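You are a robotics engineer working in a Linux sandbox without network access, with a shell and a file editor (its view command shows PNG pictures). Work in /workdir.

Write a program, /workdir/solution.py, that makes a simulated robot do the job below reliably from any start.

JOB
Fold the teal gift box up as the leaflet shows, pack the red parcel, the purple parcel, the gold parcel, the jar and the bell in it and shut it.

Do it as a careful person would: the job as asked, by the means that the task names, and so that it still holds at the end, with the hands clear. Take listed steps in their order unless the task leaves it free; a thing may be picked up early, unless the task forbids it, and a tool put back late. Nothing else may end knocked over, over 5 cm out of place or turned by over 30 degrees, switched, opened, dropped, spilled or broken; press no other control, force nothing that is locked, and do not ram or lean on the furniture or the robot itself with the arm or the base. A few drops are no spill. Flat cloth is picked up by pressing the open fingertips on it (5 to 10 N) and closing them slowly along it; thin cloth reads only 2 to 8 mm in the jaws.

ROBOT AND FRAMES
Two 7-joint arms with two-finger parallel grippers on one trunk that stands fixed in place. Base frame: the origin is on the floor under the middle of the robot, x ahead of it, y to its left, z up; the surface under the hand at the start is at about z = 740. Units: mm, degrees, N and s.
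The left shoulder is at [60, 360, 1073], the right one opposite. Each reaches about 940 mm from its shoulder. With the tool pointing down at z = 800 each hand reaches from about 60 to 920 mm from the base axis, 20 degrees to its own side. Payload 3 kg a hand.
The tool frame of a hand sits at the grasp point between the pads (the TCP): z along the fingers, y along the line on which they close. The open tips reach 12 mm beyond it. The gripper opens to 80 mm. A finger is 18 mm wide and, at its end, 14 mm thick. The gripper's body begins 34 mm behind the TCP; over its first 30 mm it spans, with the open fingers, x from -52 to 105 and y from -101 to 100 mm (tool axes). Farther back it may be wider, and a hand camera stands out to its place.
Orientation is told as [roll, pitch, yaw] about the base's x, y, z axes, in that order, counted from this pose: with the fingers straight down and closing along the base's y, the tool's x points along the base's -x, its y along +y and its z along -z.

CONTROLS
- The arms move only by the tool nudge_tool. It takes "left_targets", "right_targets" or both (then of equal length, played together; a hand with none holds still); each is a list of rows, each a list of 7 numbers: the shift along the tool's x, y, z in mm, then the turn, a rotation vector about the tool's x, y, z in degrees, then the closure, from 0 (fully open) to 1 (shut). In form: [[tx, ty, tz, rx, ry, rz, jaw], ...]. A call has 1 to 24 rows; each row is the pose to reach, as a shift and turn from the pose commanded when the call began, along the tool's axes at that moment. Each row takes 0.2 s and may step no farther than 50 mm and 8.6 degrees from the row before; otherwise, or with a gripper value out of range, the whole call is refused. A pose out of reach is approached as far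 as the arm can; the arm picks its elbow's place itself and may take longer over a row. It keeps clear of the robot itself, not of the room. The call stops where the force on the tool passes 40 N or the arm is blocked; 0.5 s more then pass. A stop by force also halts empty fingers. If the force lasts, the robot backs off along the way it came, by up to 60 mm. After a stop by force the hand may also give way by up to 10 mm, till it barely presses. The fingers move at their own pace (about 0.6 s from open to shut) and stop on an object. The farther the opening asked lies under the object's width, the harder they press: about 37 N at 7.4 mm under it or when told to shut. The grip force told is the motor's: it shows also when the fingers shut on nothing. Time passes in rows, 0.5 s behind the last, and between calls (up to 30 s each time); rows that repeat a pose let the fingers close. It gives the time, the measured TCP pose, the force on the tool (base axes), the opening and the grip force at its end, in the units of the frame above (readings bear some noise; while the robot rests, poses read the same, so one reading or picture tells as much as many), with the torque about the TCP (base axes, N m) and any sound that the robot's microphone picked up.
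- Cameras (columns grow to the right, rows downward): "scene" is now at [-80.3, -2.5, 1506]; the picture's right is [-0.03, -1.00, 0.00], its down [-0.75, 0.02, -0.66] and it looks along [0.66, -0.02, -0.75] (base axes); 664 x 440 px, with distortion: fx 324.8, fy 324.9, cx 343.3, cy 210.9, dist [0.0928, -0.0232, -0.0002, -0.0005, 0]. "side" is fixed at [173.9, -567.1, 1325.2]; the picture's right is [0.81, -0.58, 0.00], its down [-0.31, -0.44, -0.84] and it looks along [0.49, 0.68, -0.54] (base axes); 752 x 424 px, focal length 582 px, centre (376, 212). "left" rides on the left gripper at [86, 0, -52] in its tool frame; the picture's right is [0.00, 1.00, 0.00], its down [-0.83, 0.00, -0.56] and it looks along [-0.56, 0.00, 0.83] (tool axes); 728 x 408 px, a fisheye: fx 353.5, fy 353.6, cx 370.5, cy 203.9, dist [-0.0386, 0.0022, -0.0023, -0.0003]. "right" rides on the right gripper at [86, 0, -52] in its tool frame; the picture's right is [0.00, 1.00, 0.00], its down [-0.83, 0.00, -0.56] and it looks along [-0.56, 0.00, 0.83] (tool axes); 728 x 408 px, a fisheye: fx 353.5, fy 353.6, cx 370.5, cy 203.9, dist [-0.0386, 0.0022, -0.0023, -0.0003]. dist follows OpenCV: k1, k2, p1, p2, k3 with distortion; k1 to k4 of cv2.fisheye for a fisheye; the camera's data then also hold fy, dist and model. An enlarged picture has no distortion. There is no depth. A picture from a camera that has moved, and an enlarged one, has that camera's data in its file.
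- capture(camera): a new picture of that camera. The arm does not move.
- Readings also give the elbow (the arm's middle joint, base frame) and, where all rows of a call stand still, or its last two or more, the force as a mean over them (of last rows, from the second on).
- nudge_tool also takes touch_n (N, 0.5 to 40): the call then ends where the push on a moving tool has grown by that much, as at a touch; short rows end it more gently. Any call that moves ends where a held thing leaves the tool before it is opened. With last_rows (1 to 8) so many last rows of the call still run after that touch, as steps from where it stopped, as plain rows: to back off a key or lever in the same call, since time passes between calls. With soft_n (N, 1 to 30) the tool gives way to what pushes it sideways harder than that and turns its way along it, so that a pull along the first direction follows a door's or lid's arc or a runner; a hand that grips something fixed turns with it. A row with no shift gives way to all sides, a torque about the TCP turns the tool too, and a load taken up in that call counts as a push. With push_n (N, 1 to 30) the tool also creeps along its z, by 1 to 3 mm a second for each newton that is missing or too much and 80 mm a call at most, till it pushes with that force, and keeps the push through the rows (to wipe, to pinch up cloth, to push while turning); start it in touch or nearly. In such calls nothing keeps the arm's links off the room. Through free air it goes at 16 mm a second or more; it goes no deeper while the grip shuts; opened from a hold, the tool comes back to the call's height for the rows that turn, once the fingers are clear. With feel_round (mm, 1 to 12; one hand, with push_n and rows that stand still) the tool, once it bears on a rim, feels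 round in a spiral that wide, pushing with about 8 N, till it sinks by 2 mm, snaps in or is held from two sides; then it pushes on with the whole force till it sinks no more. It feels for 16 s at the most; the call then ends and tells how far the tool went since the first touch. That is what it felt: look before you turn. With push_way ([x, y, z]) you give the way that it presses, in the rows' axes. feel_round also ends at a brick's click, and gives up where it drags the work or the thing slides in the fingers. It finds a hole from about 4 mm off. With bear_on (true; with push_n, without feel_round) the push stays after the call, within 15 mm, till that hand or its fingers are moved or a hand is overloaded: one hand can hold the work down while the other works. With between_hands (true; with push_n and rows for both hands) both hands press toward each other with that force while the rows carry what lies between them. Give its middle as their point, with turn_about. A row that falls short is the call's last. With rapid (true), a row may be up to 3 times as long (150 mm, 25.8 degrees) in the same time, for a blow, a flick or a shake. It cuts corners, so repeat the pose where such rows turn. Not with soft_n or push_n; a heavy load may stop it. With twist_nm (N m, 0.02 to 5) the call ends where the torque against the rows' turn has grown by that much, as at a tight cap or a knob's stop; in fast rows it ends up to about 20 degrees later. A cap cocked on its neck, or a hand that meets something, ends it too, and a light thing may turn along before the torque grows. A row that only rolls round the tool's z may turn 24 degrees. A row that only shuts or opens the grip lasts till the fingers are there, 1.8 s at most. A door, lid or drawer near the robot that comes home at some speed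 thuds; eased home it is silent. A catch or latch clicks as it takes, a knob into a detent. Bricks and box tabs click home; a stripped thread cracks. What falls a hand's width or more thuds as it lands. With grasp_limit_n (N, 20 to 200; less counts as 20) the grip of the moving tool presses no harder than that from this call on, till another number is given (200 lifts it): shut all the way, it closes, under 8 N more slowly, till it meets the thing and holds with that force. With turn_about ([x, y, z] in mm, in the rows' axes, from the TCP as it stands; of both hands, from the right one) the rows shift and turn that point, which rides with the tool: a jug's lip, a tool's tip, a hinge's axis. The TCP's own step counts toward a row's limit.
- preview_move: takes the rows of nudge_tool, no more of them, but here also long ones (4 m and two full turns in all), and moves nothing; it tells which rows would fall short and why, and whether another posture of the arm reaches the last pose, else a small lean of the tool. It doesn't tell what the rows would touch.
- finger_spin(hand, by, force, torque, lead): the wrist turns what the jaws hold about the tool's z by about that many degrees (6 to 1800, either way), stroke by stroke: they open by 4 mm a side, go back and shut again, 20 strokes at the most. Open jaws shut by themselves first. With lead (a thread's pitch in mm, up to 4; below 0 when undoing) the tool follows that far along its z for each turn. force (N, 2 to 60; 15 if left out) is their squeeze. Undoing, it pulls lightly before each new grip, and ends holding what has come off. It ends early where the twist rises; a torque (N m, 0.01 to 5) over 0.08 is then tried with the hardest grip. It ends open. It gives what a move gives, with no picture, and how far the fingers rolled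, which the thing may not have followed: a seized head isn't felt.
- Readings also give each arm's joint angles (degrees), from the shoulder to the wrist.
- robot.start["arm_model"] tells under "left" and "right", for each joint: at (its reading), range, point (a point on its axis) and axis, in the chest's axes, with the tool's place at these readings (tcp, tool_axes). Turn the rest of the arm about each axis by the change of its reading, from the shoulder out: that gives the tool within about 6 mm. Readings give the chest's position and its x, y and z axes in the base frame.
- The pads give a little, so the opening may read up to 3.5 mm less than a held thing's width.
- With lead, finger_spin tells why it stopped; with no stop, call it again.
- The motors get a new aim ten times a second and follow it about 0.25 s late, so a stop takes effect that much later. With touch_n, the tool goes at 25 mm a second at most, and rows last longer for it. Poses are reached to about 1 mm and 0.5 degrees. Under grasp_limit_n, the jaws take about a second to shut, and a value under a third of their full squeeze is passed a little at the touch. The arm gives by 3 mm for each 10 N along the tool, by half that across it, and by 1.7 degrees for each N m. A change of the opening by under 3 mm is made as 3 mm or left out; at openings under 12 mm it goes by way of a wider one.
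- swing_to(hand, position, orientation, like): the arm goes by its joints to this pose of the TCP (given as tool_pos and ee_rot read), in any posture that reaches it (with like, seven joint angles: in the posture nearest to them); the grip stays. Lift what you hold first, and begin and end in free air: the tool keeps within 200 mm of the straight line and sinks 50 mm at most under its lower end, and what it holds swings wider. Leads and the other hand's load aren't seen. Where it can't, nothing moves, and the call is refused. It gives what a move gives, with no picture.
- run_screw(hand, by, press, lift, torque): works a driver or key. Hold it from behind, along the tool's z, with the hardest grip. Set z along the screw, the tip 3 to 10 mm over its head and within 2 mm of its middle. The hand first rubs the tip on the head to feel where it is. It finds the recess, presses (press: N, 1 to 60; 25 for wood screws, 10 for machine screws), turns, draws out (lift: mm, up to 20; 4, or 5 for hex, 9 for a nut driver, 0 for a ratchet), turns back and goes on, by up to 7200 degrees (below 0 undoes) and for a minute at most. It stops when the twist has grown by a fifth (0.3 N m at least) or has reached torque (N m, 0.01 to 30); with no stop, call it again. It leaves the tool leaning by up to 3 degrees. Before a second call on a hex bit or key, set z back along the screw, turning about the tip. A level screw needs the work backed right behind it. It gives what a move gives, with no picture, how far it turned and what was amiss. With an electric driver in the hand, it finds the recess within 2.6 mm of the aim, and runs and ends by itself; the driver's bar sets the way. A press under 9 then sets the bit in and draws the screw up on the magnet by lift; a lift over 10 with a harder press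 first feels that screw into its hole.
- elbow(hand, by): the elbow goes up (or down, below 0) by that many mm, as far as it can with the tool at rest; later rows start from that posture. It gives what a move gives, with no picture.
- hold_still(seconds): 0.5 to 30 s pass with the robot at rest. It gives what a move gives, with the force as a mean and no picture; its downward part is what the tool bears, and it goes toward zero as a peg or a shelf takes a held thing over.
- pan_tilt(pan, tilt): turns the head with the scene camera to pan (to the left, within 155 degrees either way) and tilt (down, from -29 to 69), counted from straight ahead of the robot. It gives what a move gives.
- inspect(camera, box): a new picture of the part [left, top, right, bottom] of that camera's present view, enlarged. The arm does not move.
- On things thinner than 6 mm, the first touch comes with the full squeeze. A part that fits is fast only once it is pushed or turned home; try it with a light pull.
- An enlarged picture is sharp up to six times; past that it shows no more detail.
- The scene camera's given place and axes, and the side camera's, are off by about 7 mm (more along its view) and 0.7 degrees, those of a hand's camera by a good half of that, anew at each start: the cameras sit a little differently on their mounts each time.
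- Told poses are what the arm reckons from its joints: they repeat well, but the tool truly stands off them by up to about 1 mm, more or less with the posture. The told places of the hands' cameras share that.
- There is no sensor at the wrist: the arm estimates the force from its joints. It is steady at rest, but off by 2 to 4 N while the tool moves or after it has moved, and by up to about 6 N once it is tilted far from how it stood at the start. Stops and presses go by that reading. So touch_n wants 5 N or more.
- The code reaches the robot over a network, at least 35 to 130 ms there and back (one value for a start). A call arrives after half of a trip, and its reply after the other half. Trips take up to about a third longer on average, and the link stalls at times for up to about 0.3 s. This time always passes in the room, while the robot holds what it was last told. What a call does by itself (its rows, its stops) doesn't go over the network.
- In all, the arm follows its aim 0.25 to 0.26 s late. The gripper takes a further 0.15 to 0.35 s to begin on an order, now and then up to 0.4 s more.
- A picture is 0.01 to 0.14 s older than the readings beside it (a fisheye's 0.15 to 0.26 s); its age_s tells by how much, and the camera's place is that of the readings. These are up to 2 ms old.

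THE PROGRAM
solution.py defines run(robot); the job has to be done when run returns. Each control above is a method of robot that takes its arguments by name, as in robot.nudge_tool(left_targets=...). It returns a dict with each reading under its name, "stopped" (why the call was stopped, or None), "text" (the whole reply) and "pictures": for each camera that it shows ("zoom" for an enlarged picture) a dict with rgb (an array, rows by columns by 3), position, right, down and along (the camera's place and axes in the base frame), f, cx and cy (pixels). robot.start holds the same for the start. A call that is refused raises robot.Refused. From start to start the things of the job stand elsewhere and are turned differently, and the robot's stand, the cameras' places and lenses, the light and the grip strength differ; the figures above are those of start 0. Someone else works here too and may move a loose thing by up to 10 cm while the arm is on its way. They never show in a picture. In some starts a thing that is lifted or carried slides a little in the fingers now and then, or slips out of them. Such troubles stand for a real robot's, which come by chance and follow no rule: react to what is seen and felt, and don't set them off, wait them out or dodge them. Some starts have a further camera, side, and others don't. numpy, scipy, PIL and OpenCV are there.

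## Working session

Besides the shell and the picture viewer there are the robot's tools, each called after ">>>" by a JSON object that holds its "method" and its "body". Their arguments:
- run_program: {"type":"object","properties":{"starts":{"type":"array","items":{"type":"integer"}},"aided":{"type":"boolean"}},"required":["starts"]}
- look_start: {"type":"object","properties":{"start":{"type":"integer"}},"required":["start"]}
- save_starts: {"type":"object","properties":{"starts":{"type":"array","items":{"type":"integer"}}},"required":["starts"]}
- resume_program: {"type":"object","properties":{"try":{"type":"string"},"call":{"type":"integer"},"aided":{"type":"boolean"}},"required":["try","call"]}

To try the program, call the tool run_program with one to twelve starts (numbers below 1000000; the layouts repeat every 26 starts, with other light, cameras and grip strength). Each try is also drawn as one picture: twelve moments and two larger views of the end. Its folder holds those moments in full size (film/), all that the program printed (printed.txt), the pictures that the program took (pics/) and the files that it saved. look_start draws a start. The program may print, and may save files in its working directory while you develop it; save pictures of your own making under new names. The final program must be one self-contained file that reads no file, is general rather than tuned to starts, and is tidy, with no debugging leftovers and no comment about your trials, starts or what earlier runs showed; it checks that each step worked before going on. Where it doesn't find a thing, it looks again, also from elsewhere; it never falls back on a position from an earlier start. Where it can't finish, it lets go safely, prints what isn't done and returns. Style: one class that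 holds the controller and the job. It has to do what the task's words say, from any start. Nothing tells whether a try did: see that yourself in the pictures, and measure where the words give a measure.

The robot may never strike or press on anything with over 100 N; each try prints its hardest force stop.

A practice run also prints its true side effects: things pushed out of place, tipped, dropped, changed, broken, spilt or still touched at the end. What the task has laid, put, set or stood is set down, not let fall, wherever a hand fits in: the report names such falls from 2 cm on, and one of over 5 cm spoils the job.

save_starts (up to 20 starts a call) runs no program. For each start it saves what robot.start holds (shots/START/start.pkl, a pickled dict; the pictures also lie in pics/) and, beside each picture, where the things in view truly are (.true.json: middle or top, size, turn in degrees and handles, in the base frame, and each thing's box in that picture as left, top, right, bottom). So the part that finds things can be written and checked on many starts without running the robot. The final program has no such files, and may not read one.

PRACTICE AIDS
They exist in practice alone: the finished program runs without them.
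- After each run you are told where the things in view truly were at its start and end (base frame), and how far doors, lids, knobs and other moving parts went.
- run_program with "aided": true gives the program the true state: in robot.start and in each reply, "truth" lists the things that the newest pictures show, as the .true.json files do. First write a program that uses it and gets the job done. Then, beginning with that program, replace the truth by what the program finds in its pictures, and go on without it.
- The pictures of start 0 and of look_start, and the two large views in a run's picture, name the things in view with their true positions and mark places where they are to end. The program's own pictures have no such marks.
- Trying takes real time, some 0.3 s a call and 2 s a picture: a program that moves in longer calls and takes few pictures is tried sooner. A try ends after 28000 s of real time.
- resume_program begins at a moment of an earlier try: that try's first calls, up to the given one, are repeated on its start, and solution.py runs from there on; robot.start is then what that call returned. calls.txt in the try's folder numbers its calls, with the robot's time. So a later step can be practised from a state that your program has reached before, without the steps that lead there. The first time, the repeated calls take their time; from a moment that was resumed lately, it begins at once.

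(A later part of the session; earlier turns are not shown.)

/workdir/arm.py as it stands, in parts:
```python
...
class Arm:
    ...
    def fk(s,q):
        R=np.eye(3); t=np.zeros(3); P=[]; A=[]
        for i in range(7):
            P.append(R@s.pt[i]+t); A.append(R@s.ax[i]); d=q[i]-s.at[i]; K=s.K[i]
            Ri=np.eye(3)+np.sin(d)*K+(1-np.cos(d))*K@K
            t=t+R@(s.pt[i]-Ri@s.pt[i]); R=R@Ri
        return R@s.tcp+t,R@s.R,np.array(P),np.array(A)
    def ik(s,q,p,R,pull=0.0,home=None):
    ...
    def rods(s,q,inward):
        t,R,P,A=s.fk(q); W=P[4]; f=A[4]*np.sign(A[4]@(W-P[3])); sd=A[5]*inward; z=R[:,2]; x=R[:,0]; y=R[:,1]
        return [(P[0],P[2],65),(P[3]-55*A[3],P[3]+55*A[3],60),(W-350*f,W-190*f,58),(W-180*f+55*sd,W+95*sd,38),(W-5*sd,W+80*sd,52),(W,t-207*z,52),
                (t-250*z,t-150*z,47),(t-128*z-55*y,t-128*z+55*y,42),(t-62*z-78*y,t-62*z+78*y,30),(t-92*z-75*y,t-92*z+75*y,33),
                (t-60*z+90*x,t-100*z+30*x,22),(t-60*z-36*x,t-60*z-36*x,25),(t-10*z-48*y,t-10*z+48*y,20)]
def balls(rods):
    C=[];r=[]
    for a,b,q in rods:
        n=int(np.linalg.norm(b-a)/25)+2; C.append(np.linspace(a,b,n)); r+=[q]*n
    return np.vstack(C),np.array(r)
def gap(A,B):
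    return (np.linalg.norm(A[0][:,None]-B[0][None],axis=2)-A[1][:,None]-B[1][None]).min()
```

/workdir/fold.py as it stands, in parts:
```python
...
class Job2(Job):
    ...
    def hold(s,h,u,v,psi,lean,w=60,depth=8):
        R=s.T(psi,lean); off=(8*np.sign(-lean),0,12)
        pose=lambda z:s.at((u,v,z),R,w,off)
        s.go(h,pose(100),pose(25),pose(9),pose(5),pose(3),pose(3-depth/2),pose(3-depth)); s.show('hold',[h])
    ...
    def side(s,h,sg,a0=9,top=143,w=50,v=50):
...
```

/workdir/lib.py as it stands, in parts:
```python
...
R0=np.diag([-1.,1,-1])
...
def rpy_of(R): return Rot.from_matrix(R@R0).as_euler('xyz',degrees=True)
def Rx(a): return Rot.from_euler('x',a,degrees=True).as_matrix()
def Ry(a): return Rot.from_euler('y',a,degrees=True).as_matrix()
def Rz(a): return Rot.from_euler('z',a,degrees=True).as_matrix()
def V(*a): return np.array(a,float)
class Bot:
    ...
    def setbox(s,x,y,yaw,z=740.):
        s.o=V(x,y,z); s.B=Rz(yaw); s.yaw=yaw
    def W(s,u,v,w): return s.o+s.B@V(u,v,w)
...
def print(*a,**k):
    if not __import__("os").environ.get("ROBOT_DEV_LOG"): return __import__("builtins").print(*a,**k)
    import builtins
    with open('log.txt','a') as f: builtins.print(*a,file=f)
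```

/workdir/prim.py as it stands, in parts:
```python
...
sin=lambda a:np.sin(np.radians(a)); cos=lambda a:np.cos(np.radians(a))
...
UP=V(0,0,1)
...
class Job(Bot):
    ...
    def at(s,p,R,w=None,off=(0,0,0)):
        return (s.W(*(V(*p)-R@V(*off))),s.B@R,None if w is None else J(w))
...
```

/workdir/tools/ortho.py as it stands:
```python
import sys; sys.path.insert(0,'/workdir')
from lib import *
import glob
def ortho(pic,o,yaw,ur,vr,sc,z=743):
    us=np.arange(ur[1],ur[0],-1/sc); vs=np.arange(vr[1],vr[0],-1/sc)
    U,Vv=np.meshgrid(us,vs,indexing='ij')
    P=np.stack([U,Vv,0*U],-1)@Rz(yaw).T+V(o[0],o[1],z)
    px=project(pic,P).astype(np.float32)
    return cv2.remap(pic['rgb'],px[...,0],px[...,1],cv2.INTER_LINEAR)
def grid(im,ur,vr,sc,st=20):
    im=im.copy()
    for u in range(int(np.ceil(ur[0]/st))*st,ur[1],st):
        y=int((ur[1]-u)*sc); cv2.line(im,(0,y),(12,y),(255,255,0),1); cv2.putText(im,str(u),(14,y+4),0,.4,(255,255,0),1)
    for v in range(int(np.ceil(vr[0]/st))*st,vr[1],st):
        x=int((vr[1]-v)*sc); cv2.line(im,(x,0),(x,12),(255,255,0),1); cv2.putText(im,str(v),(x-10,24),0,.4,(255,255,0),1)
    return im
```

```bash
cd /workdir
cat > /tmp/t.py <<'E'
exec(open('tools/ortho.py').read())
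out={}
for s in range(26):
    st=pickle.load(open(f'shots/{s}/start.pkl','rb')); pic=st['pictures']['scene']
    T={}
    for f in glob.glob(f'shots/{s}/pics/*.true.json'):
        for t in json.load(open(f))['things']: T[t['name']]=t
    t=T['teal gift box']; c=t['centre']
    im=ortho(pic,c,0,(-400,0),(-260,-60),1,740).astype(float)
    g=np.median(im[...,0]+im[...,1],axis=1); d=g[6:]-g[:-6]
    i=np.argmin(d[120:])+120+3
    lf=T.get('wish box leaflet')
    out[s]=c[0]-i
    print(s,c[:2],t['yaw'],'edge',c[0]-i,'room',round(i-max(121.5*np.cos(np.radians(t['yaw']))+74*abs(np.sin(np.radians(t['yaw']))),0)),lf and (lf['centre'],lf['size'],lf['yaw'],lf.get('tilt')))
json.dump(out,open('tools/edge.json','w'))
E
python /tmp/t.py
```

```text
0 [568.0, 123.0] 4.0 edge 396.0 room 46 None
1 [667.0, 306.0] 4.0 edge 449.0 room 92 None
2 [532.0, 159.0] 18.0 edge 351.0 room 43 ([905.0, 138.0, 873.0], [420.0, 193.0, 265.0], -93.0, 0)
3 [545.0, 219.0] 3.0 edge 297.0 room 123 None
4 [588.0, 320.0] -1.0 edge 378.0 room 87 None
5 [567.0, 217.0] 20.0 edge 389.0 room 39 None
6 [618.0, 169.0] 3.0 edge 387.0 room 106 None
7 [666.0, 207.0] -28.0 edge 491.0 room 33 None
8 [702.0, 175.0] 4.0 edge 440.0 room 136 None
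9 [598.0, 191.0] 27.0 edge 408.0 room 48 None
10 [603.0, 225.0] 27.0 edge 394.0 room 67 None
11 [643.0, 151.0] 8.0 edge 448.0 room 64 None
12 [601.0, 323.0] 14.0 edge 387.0 room 78 None
13 [402.0, 179.0] 19.0 edge 211.0 room 52 ([716.0, 140.0, 873.0], [420.0, 193.0, 265.0], -91.0, 0)
14 [557.0, 154.0] 14.0 edge 387.0 room 34 None
15 [712.0, 212.0] 17.0 edge 449.0 room 125 None
16 [494.0, 215.0] -5.0 edge 356.0 room 11 ([882.0, 186.0, 873.0], [420.0, 193.0, 265.0], -94.0, 0)
17 [674.0, 111.0] 7.0 edge 446.0 room 98 None
18 [629.0, 172.0] 28.0 edge 445.0 room 42 None
19 [709.0, 256.0] 23.0 edge 486.0 room 82 None
20 [716.0, 222.0] -1.0 edge 548.0 room 45 None
21 [656.0, 169.0] -29.0 edge 428.0 room 86 None
22 [624.0, 137.0] 13.0 edge 398.0 room 91 None
23 [633.0, 214.0] 22.0 edge 400.0 room 93 None
24 [567.0, 182.0] 1.0 edge 385.0 room 59 None
25 [573.0, 236.0] -13.0 edge 341.0 room 97 None
```

```bash
cd /workdir; cat > tools/cl.py <<'E'
import sys; sys.path.insert(0,'/workdir')
from arm import *
from prim import turn,sin,cos,UP
import glob
EDGE=json.load(open('/workdir/tools/edge.json'))
def things(s):
    T={}
    for f in glob.glob(f'/workdir/shots/{s}/pics/*.true.json'):
        for t in json.load(open(f))['things']: T[t['name']]=t
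    return T
def T(psi,lean=0,roll=0): return Rz(psi)@Ry(lean)@Rx(roll)@R0
def setup(s):
    st=pickle.load(open(f'/workdir/shots/{s}/start.pkl','rb')); t=things(s)['teal gift box']; c=np.array(t['centre']); y=t['yaw']
    room=c[0]-EDGE[str(s)]-121.5*cos(y)-74*abs(sin(y))
    need=np.hypot(*(c+Rz(y)@V(145,0,0)-V(60,360,0))[:2])-770
    d=float(np.clip(room-25,max(need,0),80)) if c[0]>450 else 0
    c=c+Rz(y)@V(-d,15,0)
    b=Bot.__new__(Bot); b.setbox(*c[:2],y); b.s=s; b.orig=(c[0],c[1],y)
    return b,{h:Arm(st['arm_model'][h],np.array(st['chest position'])) for h in ('left','right')}
ALL=[setup(s) for s in range(26)]
SUB=(0,1,4,7,9,12,13,16,18,19,20,21)
def reach(a,q,p,R):
    t,Rt,_,_=a.fk(q); y0=rpy_of(Rt)[2]; return a.ik(q,p,R)
def solve(a,b,ws,swivel=0):
    q=a.at.copy(); out=[]; err=0
    q[0]+=np.radians(swivel)
    p,psi,R=ws[0]
    for f in (0.33,0.66): q=a.ik(q,b.W(*p),Rz((b.yaw+psi)*f)@R0)[0]
    for p,psi,R in ws:
        q,e=a.ik(q,b.W(*p),b.B@R); err=max(err,e); out.append(q)
    return out,err
def P(p,psi,lean=0,roll=0,R=None): return (p,psi,T(psi,lean,roll) if R is None else R)
def test(name,L,Rr,sub=SUB,pair=False,box=None):
    out=[]
    for i in sub:
        b,arms=ALL[i]; b.setbox(*b.orig)
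        if box: b.setbox(*box(b))
        BB={}; fl=''
        for h,ws in (('left',L),('right',Rr)):
            qs,e=solve(arms[h],b,ws); BB[h]=[balls(arms[h].rods(q,1 if h=='right' else -1)) for q in qs]
            if e>1: fl+=h[0]
        g=min(gap(x,y) for x,y in zip(BB['left'],BB['right'])) if pair else min(gap(x,y) for x in BB['left'] for y in BB['right'])
        out.append(f"{g:4.0f}{fl:2s}")
    print(f'{name:28s}',*out)
def head(sub=SUB): print(' '*28,*[f'{i:4d}  ' for i in sub])
E
cat > /tmp/t.py <<'E'
exec(open('tools/cl.py').read())
print([(b.s,int(b.o[0]),int(b.o[1])) for b,a in ALL]); head()
far=[P((147,50,16),-90),P((120,50,42),-90,-7),P((70,50,40),-90,-10)]
near=[P((-147,50,16),-90),P((-120,50,42),-90,-7),P((-70,50,40),-90,-10)]
test('far side',far,[P((-12,-50,17),90,-8)]); test('near side',near,[P((-12,-50,17),90,-8)])
test('far side h-45',far,[P((-45,-50,17),90,-8)])
def earpush(su,sv,psi0,lag=25):
    way=su*sv; o=[]
    for a in (0,50,100,152):
        d=V(-su*sin(a),sv*cos(a),0); m=V(su*cos(a),sv*sin(a),0)
        o.append(P(V(su*123,sv*71,21)+d*38+m*14,psi0+way*(lag+a*(140-lag)/152)))
    return o
for nm,H in (('h(-90,-140,90,-8)',P((-90,-140,17),90,-8)),('h(-90,-140,0)',P((-90,-130,17),0)),('h(-12,-50)',P((-12,-50,17),90,-8)),('pinch near',P((-122,-45,40),90,-15))):
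    print(nm)
    test('farfront',earpush(1,-1,0),[H]); test('farback',earpush(1,1,-180),[H]); test('nearback',earpush(-1,1,0),[H])
print('right worker')
test('farfront',[P((0,150,17),-90,-10)],earpush(1,-1,180)); test('nearfront',[P((0,150,17),-90,-10)],earpush(-1,-1,0))
fr=lambda u:[P((u,-135,16),0),P((u,-70,85),0),P((u,-28,92),0),P((u,-70,30),0)]
test('front pinch near u-38',[P((-122,45,40),-90,-20)],fr(-38))
test('front pinch near u0',[P((-122,45,40),-90,-20)],fr(0))
test('front pinch far u-80',[P((122,45,40),-90,-25)],fr(-80))
test('front press u-38',[P((0,50,17),-90,-20)],fr(-38))
E
time python /tmp/t.py
```

```text
[(0, 546, 136), (1, 599, 316), (2, 510, 167), (3, 464, 229), (4, 526, 336), (5, 549, 226), (6, 537, 179), (7, 665, 223), (8, 621, 184), (9, 570, 193), (10, 558, 219), (11, 601, 160), (12, 545, 324), (13, 397, 193), (14, 544, 166), (15, 631, 202), (16, 495, 229), (17, 599, 116), (18, 606, 177), (19, 650, 247), (20, 673, 237), (21, 610, 211), (22, 556, 136), (23, 564, 202), (24, 532, 196), (25, 506, 266)]
                                0      1      4      7      9     12     13     16     18     19     20     21  
far side                       12    -11r   -17    -46     30     -9     27     -8     30     20r   -16    -29  
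near side                      29      8r    29     29     -3     27     29l    29    -13    -20r     7     29  
far side h-45                  27     -3     -9    -36     39      3     38      3     39     26      1    -14  
h(-90,-140,90,-8)
farfront                      -14    -20    -20    -38    -14    -17    -14    -15    -14    -14    -24    -30  
farback                        84     62     57     43     84     66     84     67     84     84     65     54  
nearback                       53     53     53     53     53     53     29l    53     53     53     53     53  
h(-90,-140,0)
farfront                      -25    -41    -40    -55    -15    -35    -10    -33    -17    -26    -53    -53  
farback                        44     31     30      4     52     34     42     34     55     44     32     16  
nearback                       -4     -4     -4     -4     -4     -4    -36l    -4     -4     -4     -4     -4  
h(-12,-50)
farfront                      -90    -94r   -91    -96    -97    -91    -97    -88    -95    -86r   -95    -96  
farback                       -17    -50r   -59    -63    -17    -46    -17    -44    -17    -12r   -48    -61  
nearback                      -24    -25r   -24    -24    -24    -24    -30l   -24    -24    -33r   -24    -24  
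pinch near
farfront                      -21    -23    -18    -42    -13    -22     -9    -22    -14    -22    -43    -35  
farback                        26     10     12     -2     36     11     23     12     38     26     11     16  
nearback                      -14    -14    -14    -14    -14    -14    -39l   -14    -14    -14    -14    -14  
right worker
farfront                       62    112r    89r    80r    75r    87r    62     62     72r    87r   107r    62  
nearfront                      62     38     29     28     62     43     62     43     62     62     45     28  
front pinch near u-38         -24    -15r   -24    -24    -24    -24    -56l   -24    -24    -24    -23r   -24  
front pinch near u0            -2      7r    -2r    -0r    -2     -5r   -37l    -2     -2     -1r     1r    -2  
front pinch far u-80           22     39     43    -24     22     40     22     38     22     22     31      2  
front press u-38              -25    -48r   -53    -61    -25    -32    -25    -29    -25    -25    -37r   -59  
real	0m11.191s
user	0m10.788s
sys	0m0.164s
```

```bash
cd /workdir && ls && cat lib.py prim.py fold.py
```

```text
__pycache__
arm.py
fold.py
lib.py
m
p
pics
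prim.py
runs
shots
solution.py
start0
tools
view
import numpy as np, cv2, json, pickle, time
from scipy.spatial.transform import Rotation as Rot
np.set_printoptions(precision=1,suppress=True,linewidth=200)
R0=np.diag([-1.,1,-1])
def rot(rpy): return Rot.from_euler('xyz',rpy,degrees=True).as_matrix()@R0
def rpy_of(R): return Rot.from_matrix(R@R0).as_euler('xyz',degrees=True)
def Rx(a): return Rot.from_euler('x',a,degrees=True).as_matrix()
def Ry(a): return Rot.from_euler('y',a,degrees=True).as_matrix()
def Rz(a): return Rot.from_euler('z',a,degrees=True).as_matrix()
def V(*a): return np.array(a,float)
class Bot:
    def __init__(s,robot):
        s.robot=robot; s.last=robot.start; s.cmd={}; s.jaw={}; s.truth={}; s.n=0
        s.note(robot.start)
        for h in ('left','right'):
            s.sync(h); s.jaw[h]=float(np.clip(1-s.last[h+'_gripper_width']/80,0,1))
    def note(s,r):
        if 'left_tool_pos' in r: s.last=r
        for t in r.get('truth') or []: s.truth[t['name'].replace('teal gift box ','')]=t
        return r
    def call(s,name,**k):
        s.n+=1
        return s.note(getattr(s.robot,name)(**k))
    def pos(s,h): return np.array(s.last[h+'_tool_pos'],float)
    def R(s,h): return rot(s.last[h+'_ee_rot'])
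    def F(s,h): return np.array(s.last[h+'_wrist_force'],float)
    def sync(s,h): s.cmd[h]=(s.pos(h),s.R(h))
    def swing(s,h,p,R,**k):
        r=s.call('swing_to',hand=h,position=list(map(float,p)),orientation=list(map(float,rpy_of(R))),**k)
        s.cmd[h]=(np.array(p,float),R); return r
    def move(s,left=None,right=None,step=40,turn=8,**k):
        ways={h:w for h,w in (('left',left),('right',right)) if w is not None}
        n=len(next(iter(ways.values())))
        cur={h:(*s.cmd[h],s.jaw[h]) for h in ways}; rows={h:[] for h in ways}
        for i in range(n):
            tgt={}; m=1
            for h,w in ways.items():
                p,R,j=(list(w[i])+[None]*3)[:3]
                t=(cur[h][0] if p is None else np.array(p,float),cur[h][1] if R is None else R,cur[h][2] if j is None else j)
                tgt[h]=t
                m=max(m,int(np.ceil(np.linalg.norm(t[0]-cur[h][0])/step-1e-6)),int(np.ceil(np.degrees(Rot.from_matrix(cur[h][1].T@t[1]).magnitude())/turn-1e-6)))
            for h,t in tgt.items():
                c=cur[h]; rv=Rot.from_matrix(c[1].T@t[1]).as_rotvec()
                for q in range(1,m+1):
                    f=q/m
                    rows[h].append((c[0]+f*(t[0]-c[0]),c[1]@Rot.from_rotvec(f*rv).as_matrix(),t[2]))
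                cur[h]=t
        N=len(next(iter(rows.values())))
        i=0
        while i<N:
            e=min(N,i+24)
            for h in ways:
                while np.degrees(Rot.from_matrix(s.cmd[h][1].T@rows[h][e-1][1]).magnitude())>170: e-=1
            args={}
            for h in ways:
                p0,Rr=s.cmd[h]
                args[h+'_targets']=[[*map(float,Rr.T@(p-p0)),*map(float,Rot.from_matrix(Rr.T@R).as_rotvec(degrees=True)),float(j)] for p,R,j in rows[h][i:e]]
            r=s.call('nudge_tool',**args,**k)
            for h in ways:
                s.cmd[h]=rows[h][e-1][:2]; s.jaw[h]=rows[h][e-1][2]
            if r['stopped']:
                print('  stopped:',r['stopped'].split(';')[0][:150])
                for h in ways: s.sync(h)
                return r
            i=e
        return r
    def go(s,h,*w,**k): return s.move(**{h:list(w)},**k)
    def setbox(s,x,y,yaw,z=740.):
        s.o=V(x,y,z); s.B=Rz(yaw); s.yaw=yaw
    def W(s,u,v,w): return s.o+s.B@V(u,v,w)
    def loc(s,p): return s.B.T@(np.array(p)-s.o)
    def O(s,yaw=0,ru=0,rv=0): return s.B@Ry(rv)@Rx(ru)@Rz(yaw)@R0
    def show(s,tag='',hands=('left','right')):
        t=' | '.join(f"{h[0]} {s.loc(s.pos(h))} F{s.B.T@s.F(h)} w{s.last[h+'_gripper_width']}" for h in hands)
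        snd=[l for l in s.last['text'].split('\n') if 'sound' in l or 'heard' in l]
        print(f'#{s.n} {tag}: {t} || {s.angles()}',*snd)
    def angles(s,r=None):
        T=(r or s.last).get('truth') or []
        b=[t for t in T if t['name']=='teal gift box']
        ab=lambda n:''.join(w[0].upper() for w in n.replace('teal gift box ','').split())
        return ' '.join(f"{ab(t['name'])}={t['now']}" for t in T if 'now' in t and 'gift' in t['name'] and abs(t['now'])>0.5)+' '+' '.join(f"box{t['centre']} y{t['yaw']} t{t['tilt']}" for t in b)
    def zoom(s,cam,p,size,pic=None):
        pic=pic or s.pics[cam]
        c=project(pic,np.array([p]))[0]; d=np.linalg.norm(np.array(p)-pic['position']); h=size/d*pic['f']/2
        H,W=pic['rgb'].shape[:2]
        box=[int(max(0,c[0]-h*W/H)),int(max(0,c[1]-h)),int(min(W,c[0]+h*W/H)),int(min(H,c[1]+h))]
        return s.call('inspect',camera=cam,box=box)
def project(pic,P):
    A=np.array([pic['right'],pic['down'],pic['along']]); c=(np.asarray(P,float)-pic['position'])@A.T
    x,y=c[...,0]/c[...,2],c[...,1]/c[...,2]; m=pic.get('model')
    if m=='fisheye':
        r=np.hypot(c[...,0],c[...,1])+1e-9; th=np.arctan2(r,c[...,2]); k=pic['dist']; t2=th*th
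        d=th*(1+t2*(k[0]+t2*(k[1]+t2*(k[2]+t2*k[3])))); x,y=d*c[...,0]/r,d*c[...,1]/r
    elif m=='radial':
        k1,k2,p1,p2,k3=pic['dist']; r2=x*x+y*y; g=1+r2*(k1+r2*(k2+r2*k3))
        x,y=x*g+2*p1*x*y+p2*(r2+2*x*x),y*g+p1*(r2+2*y*y)+2*p2*x*y
    return np.stack([pic['f']*x+pic['cx'],pic.get('fy',pic['f'])*y+pic['cy']],-1)
def loadpic(path):
    p=json.load(open(path.replace('.png','.json')))
    for k in ('position','right','down','along'): p[k]=np.array(p[k])
    p['rgb']=cv2.imread(path)[:,:,::-1].copy(); return p
def print(*a,**k):
    if not __import__("os").environ.get("ROBOT_DEV_LOG"): return __import__("builtins").print(*a,**k)
    import builtins
    with open('log.txt','a') as f: builtins.print(*a,file=f)
from lib import *
sin=lambda a:np.sin(np.radians(a)); cos=lambda a:np.cos(np.radians(a))
J=lambda w:float(np.clip(1-w/80,0,1))
UP=V(0,0,1)
def turn(ax,a): return Rot.from_rotvec(np.array(ax,float)*np.radians(a)).as_matrix()
class Job(Bot):
    def locate(s):
        t=s.truth['teal gift box']; s.setbox(*t['centre'][:2],t['yaw'])
    def ang(s,n): return s.truth[n]['now']
    def g(s,h): return s.last[h+'_grip_force']
    def T(s,psi,lean=0,roll=0): return Rz(psi)@Ry(lean)@Rx(roll)@R0
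    def at(s,p,R,w=None,off=(0,0,0)):
        return (s.W(*(V(*p)-R@V(*off))),s.B@R,None if w is None else J(w))
    def tip(s,h,off): return s.loc(s.pos(h)+s.R(h)@V(*off))
    def rock(s,h,H,e,psi,L,a0,phi1,D=9,P=25):
        H=V(*H); e=V(*e); ax=np.cross(UP,e); R1=s.T(psi); sy=np.sign(R1[:,1]@e)
        def inner(D,z,w,phi,wc): return s.at(H-e*D+UP*z,turn(ax,-phi)@R1,wc,(0,-sy*(w/2+9),12))
        wd=lambda:s.last[h+'_gripper_width']
        def show(t): print('  ',t,s.tip(h,(0,sy*wd()/2,12)),s.tip(h,(0,-sy*(wd()/2+9),12)),f"{np.degrees(np.arcsin(sy*s.R(h)[2,1])):.1f} F{s.B.T@s.F(h)} w{wd()} g{s.g(h)}",s.angles())
        r0=L*cos(a0)+1.5*sin(a0); w=r0+3+D-9; t0=-2 if a0<4 else 0
        s.go(h,inner(D,60,w,t0,w)); s.go(h,inner(D,14,w,t0,w),step=20); s.go(h,inner(D,-2,w,t0,w),step=3); show('touch')
        zt=s.tip(h,(0,-sy*(w/2+9),12))[2]; k=np.clip(s.F(h)[2]/(zt+2),1.5,3); zi=zt-P/k
        s.go(h,inner(D,zi,w,t0,w),step=3); show(f'press k{k:.1f}')
        wc=w; phi=t0; ww=w
        while True:
            for i in range(3):
                if s.g(h)>(9 if phi==t0 else 7.5): break
                wc-=3.2; s.go(h,(None,None,J(wc))); show('sq')
                if phi>t0 and s.g(h)<4: phi1=0; break
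            if phi>=phi1: break
            phi=min(phi1,phi+6); s.go(h,inner(D,zi,wd()+2,phi,wc),turn=2); show(f'ph{phi}')
        s.go(h,(None,None,J(wd()+4))); show('open')
        w=wd(); s.go(h,inner(D,8,w,phi,w),inner(D+5,10,w,phi,w+14),inner(D+5,60,w,0,w+14),step=6); show('rel')
from prim import *
L=44.5
class Job2(Job):
    def wd(s,h): return s.last[h+'_gripper_width']
    def move(s,**k):
        r=super().move(**k)
        if 'short' in r['text']:
            print('  SHORT',[l for l in r['text'].split('\n') if 'short' in l][0][:200])
            for h in ('left','right'):
                if k.get(h) and np.linalg.norm(s.pos(h)-s.cmd[h][0])>12: s.sync(h)
        return r
    def look(s,p=(0,0,20),size=260,cam='side'):
        if not hasattr(s,'pics'): s.pics=pickle.load(open('/workdir/shots/0/start.pkl','rb'))['pictures']
        s.zoom(cam,s.W(*p),size)
    def rock(s,h,sg,D=9,P=24):
        H=V(sg*121.5,0,0); e=V(sg,0,0); ax=np.cross(UP,e); R1=s.T(-90); sy=np.sign(R1[:,1]@e)
        def inner(z,w,phi,wc): return s.at(H-e*D+UP*z,turn(ax,-phi)@R1,wc,(0,-sy*(w/2+9),12))
        def show(t): print('  ',t,s.tip(h,(0,sy*s.wd(h)/2,12)),s.tip(h,(0,-sy*(s.wd(h)/2+9),12)),f"{np.degrees(np.arcsin(sy*s.R(h)[2,1])):.1f} F{s.B.T@s.F(h)} w{s.wd(h)} g{s.g(h)}",s.angles())
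        w=L+3+D-9
        s.go(h,*[inner(z,w,-2,w) for z in (70,30,12,7,5,3.5,2,0,-2)]); show('touch')
        zt=s.tip(h,(0,-sy*(w/2+9),12))[2]; k=np.clip(s.F(h)[2]/(zt+2),1.8,3); zi=zt-P/k
        wc=w-3.2
        s.go(h,inner(zi,w,-2,w),inner(zi,w,-2,wc),step=3); show(f'press k{k:.1f}')
        for i in range(4):
            if s.g(h)>11: break
            wc-=3.2; s.go(h,(None,None,J(wc))); show('sq')
        w=s.wd(h)+2
        s.go(h,*[inner(zi,w,phi,wc) for phi in (2,6,10,14,18,22,22,22,22,22)]); show('rocked'); ok=s.g(h)>3
        s.go(h,inner(zi,w,14,wc),inner(zi,w,7,wc),inner(3,w,6,w+6),inner(6,w,6,w+6),inner(12,w,6,w+6),inner(70,w,0,w+6)); show('rel')
        return ok
    def sides(s,a0=12,top=142,w=50):
        def push(sg,a,out=0):
            c=min(5,1.75/sin(min(a,90)))-out
            if a<90: r,z=L*cos(a)+1.5*sin(a),max(3,1.5+L*sin(a)-1.5*cos(a)-7-a/45)
            else: r,z=(L-9)*cos(a)+1.5*sin(a),1.5+(L-9)*sin(a)-1.5*cos(a)
            if a>90: z-=c*sin(a-90); c*=cos(a-90)
            R=turn((0,sg,0),2)@s.T(-90*sg,-10*min(1,max(0,a-a0)/50))
            return s.at((sg*(121.5+r-c),sg*50,z),R,w,(0,w/2*np.sign(R[0,1]*sg),12))
        up=lambda p,dz:(p[0]+UP*dz,*p[1:])
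        both=lambda f:s.move(left=f(1),right=f(-1))
        both(lambda sg:[up(push(sg,a0,11),dz) for dz in (90,25,8,2,0)]); s.show('down')
        both(lambda sg:[push(sg,a0,5),push(sg,a0,2),*[push(sg,a) for a in (a0,a0+3,a0+7,a0+12,30,38,46)]]); s.show('45')
        both(lambda sg:[push(sg,a) for a in np.linspace(55,top,10)]); s.show('top')
        s.call('hold_still',seconds=5); s.show('held')
        both(lambda sg:[push(sg,120),push(sg,100),push(sg,80,3),push(sg,70,6),up(push(sg,70,6),70)]); s.show('rel')
    def pinch(s,h,sg,v,lean,psi):
        R=s.T(psi,lean); P=lambda u,z,w:s.at((sg*u,v,z),R,w,(0,0,12))
        s.go(h,P(126,100,36),P(126,28,36),P(122,28,36),P(122,28,0)); s.show('pinch',[h])
    def unpinch(s,h):
        p,R=s.cmd[h]; s.go(h,(p,R,J(36)),(p+UP*75,))
    def ear(s,h,su,sv,psi0,top=150,r=38,out=6,dwell=4):
        way=su*sv
        def P(a,back=0,z=27):
            d=V(-su*sin(a),sv*cos(a),0); m=V(su*cos(a),sv*sin(a),0)
            R=s.T(psi0+way*(a*.5-7.5)); mm=Rz(way*(a*.5-7.5+45))@V(su,0,0)
            off=V(-8.5*np.sign(R[:,0]@mm),-12*np.sign(R[:,1]@mm),12)
            return s.at(V(su*(121.5+out),sv*71,z)+d*r+m*(1.5+back),R,0,off)
        s.go(h,P(0,8,100),P(0,8),*[P(a) for a in np.linspace(5,top,11)]); s.show('ear',[h])
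        s.call('hold_still',seconds=dwell)
        s.go(h,P(top-17),P(top-34),P(top-51),P(top-68,3),P(top-68,3,100)); s.show('rel',[h])
    def hold(s,h,u,v,psi,lean,w=60,depth=8):
        R=s.T(psi,lean); off=(8*np.sign(-lean),0,12)
        pose=lambda z:s.at((u,v,z),R,w,off)
        s.go(h,pose(100),pose(25),pose(9),pose(5),pose(3),pose(3-depth/2),pose(3-depth)); s.show('hold',[h])
    def rise(s,h,dz=110):
        p,R=s.cmd[h]; s.go(h,(p+V(0,0,12),),(p+V(0,0,dz),))
    def side(s,h,sg,a0=9,top=143,w=50,v=50):
        def push(a,out=0):
            c=min(7,2.6/sin(min(a,90)))-out
            if a<90: r,z=L*cos(a)+1.5*sin(a),max(3,1.5+L*sin(a)-1.5*cos(a)-5-a/22)
            else: r,z=(L-9)*cos(a)+1.5*sin(a),1.5+(L-9)*sin(a)-1.5*cos(a)
            if a>90: z-=c*sin(a-90)/2; c*=cos(a-90)
            R=turn((0,sg,0),2)@s.T(-90,-10*min(1,max(0,a-a0)/50))
            return s.at((sg*(121.5+r-c),v,z),R,w,(0,w/2*np.sign(R[0,1]*sg),12))
        up=lambda p,dz:(p[0]+UP*dz,*p[1:])
        s.go(h,*[up(push(a0,13),dz) for dz in (90,25,8,2,0)],push(a0,7),push(a0,3),*[push(a) for a in (a0,a0+4,a0+9,a0+15,31,38,46)]); s.show('45',[h])
        s.go(h,*[push(a) for a in np.linspace(55,top,10)]); s.show('top',[h])
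        s.call('hold_still',seconds=4)
        s.go(h,push(120),push(100),push(80,3),push(70,6),up(push(70,6),70)); s.show('rel',[h])
    def ear(s,h,su,sv,psi0,top=147,r=36,z=26,a0=45,dwell=4,down=4):
        way=su*sv
        def P(a,z,w): return s.at(V(su*121.5,sv*71,z)+V(-su*sin(a),sv*cos(a),0)*r,s.T(psi0+way*a),w,(0,0,12))
        def Q(z,w): return s.at(V(su*124,sv*(71+r),z),s.T(psi0+way*a0),w,(0,0,12))
        s.go(h,Q(90,40),Q(z,40),P(a0/2,z,40)[:1],P(a0,z,40),P(a0,z,0)); s.show('grip',[h])
        s.go(h,P(a0,z-down,0),*[P(a,z-down,0) for a in np.linspace(a0,top,13)[1:]]); s.show('top',[h])
        s.call('hold_still',seconds=dwell)
        s.go(h,*[P(a,z-down,0) for a in np.linspace(top,90,8)[1:]],P(90,z,0),P(90,z,24),P(90,90,24)); s.show('rel',[h])
    def front(s,u=-38):
        s.pinch('left',1,20,-15,-90); s.locate()
        p0,R=s.cmd['left']; E=V(0,-1,0); ax=np.cross(UP,E)
        def B(a,c,tilt,zmin=4,w=80):
            z=1.5+95*sin(a)-1.5*cos(a)-5-a/20; Rr=turn(ax,-tilt)@s.T(0)
            return s.at((u,-74-95*cos(a)-1.5*sin(a)+c,max(z,zmin)),Rr,w,(0,w/2*np.sign(Rr[:,1]@E),12))
        up=lambda p,dz:(p[0]+UP*dz,*p[1:])
        s.move(left=[(p0+UP*30,)]*5,right=[up(B(5,-8,-7),dz) for dz in (90,25,8,2,0)]); s.show('down')
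        s.go('right',B(5,-3,-7),B(5,2,-7),B(5,6,-7),B(9,6,-5),B(13,6,-3)); s.show('edge')
        s.move(left=[(p0+UP*20,),(p0+UP*10,),(p0-UP*1,)],right=[B(17,6,0),B(21,6,0),B(26,5,0)]); s.show('26')
        s.go('right',*[B(a,4,0) for a in np.linspace(33,95,10)]); s.show('95'); s.look()
        s.call('hold_still',seconds=2)
        s.go('right',B(80,0,0),B(65,0,0),B(50,-4,0),up(B(50,-4,0),45)); s.show('rel')
    def roll(s,u=-38,w=44):
        Rr=s.T(0); sy=np.sign(Rr[1,1])
        def A(v,z,wc=w,back=0): return s.at((u,v,z),Rr,wc,(0,sy*(w/2+back),12))
        def up(a,c=0): return A(-74-87*cos(a)-1.5*sin(a)+c,1.5+87*sin(a)-1.5*cos(a),back=10)
        s.go('right',A(-160,130,back=10),A(-160,62,back=10),*[up(a) for a in (50,60,70,80,90)]); s.show('up')
        def over(t):   # t: angle of the inner wall past upright
            top=min(t,90)*0.8 if t<110 else 72+min(18,(t-110)*.6)
            hv,hz=-74+7*sin(top),46.5+7*cos(top)
            if t<90: return A(hv+37*sin(t)-1.5*cos(t),hz+37*cos(t)+1.5*sin(t),back=10)
            return A(hv+27*sin(t)-1.5*cos(t),hz+27*cos(t)+1.5*sin(t))
        for ts in ((10,20,30,40,50),(60,70,80,89),(98,106,114),(122,130,136)):
            s.go('right',*[over(t) for t in ts]); s.show(f'over {ts[-1]}')
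        s.look()
        for wc,z in ((32,22),(20,19),(0,18)):
            s.go('right',s.at((u,-70.5,z),Rr,wc,(0,0,12))); s.show(f'w{wc} g{s.g("right")}')
        s.look()
```

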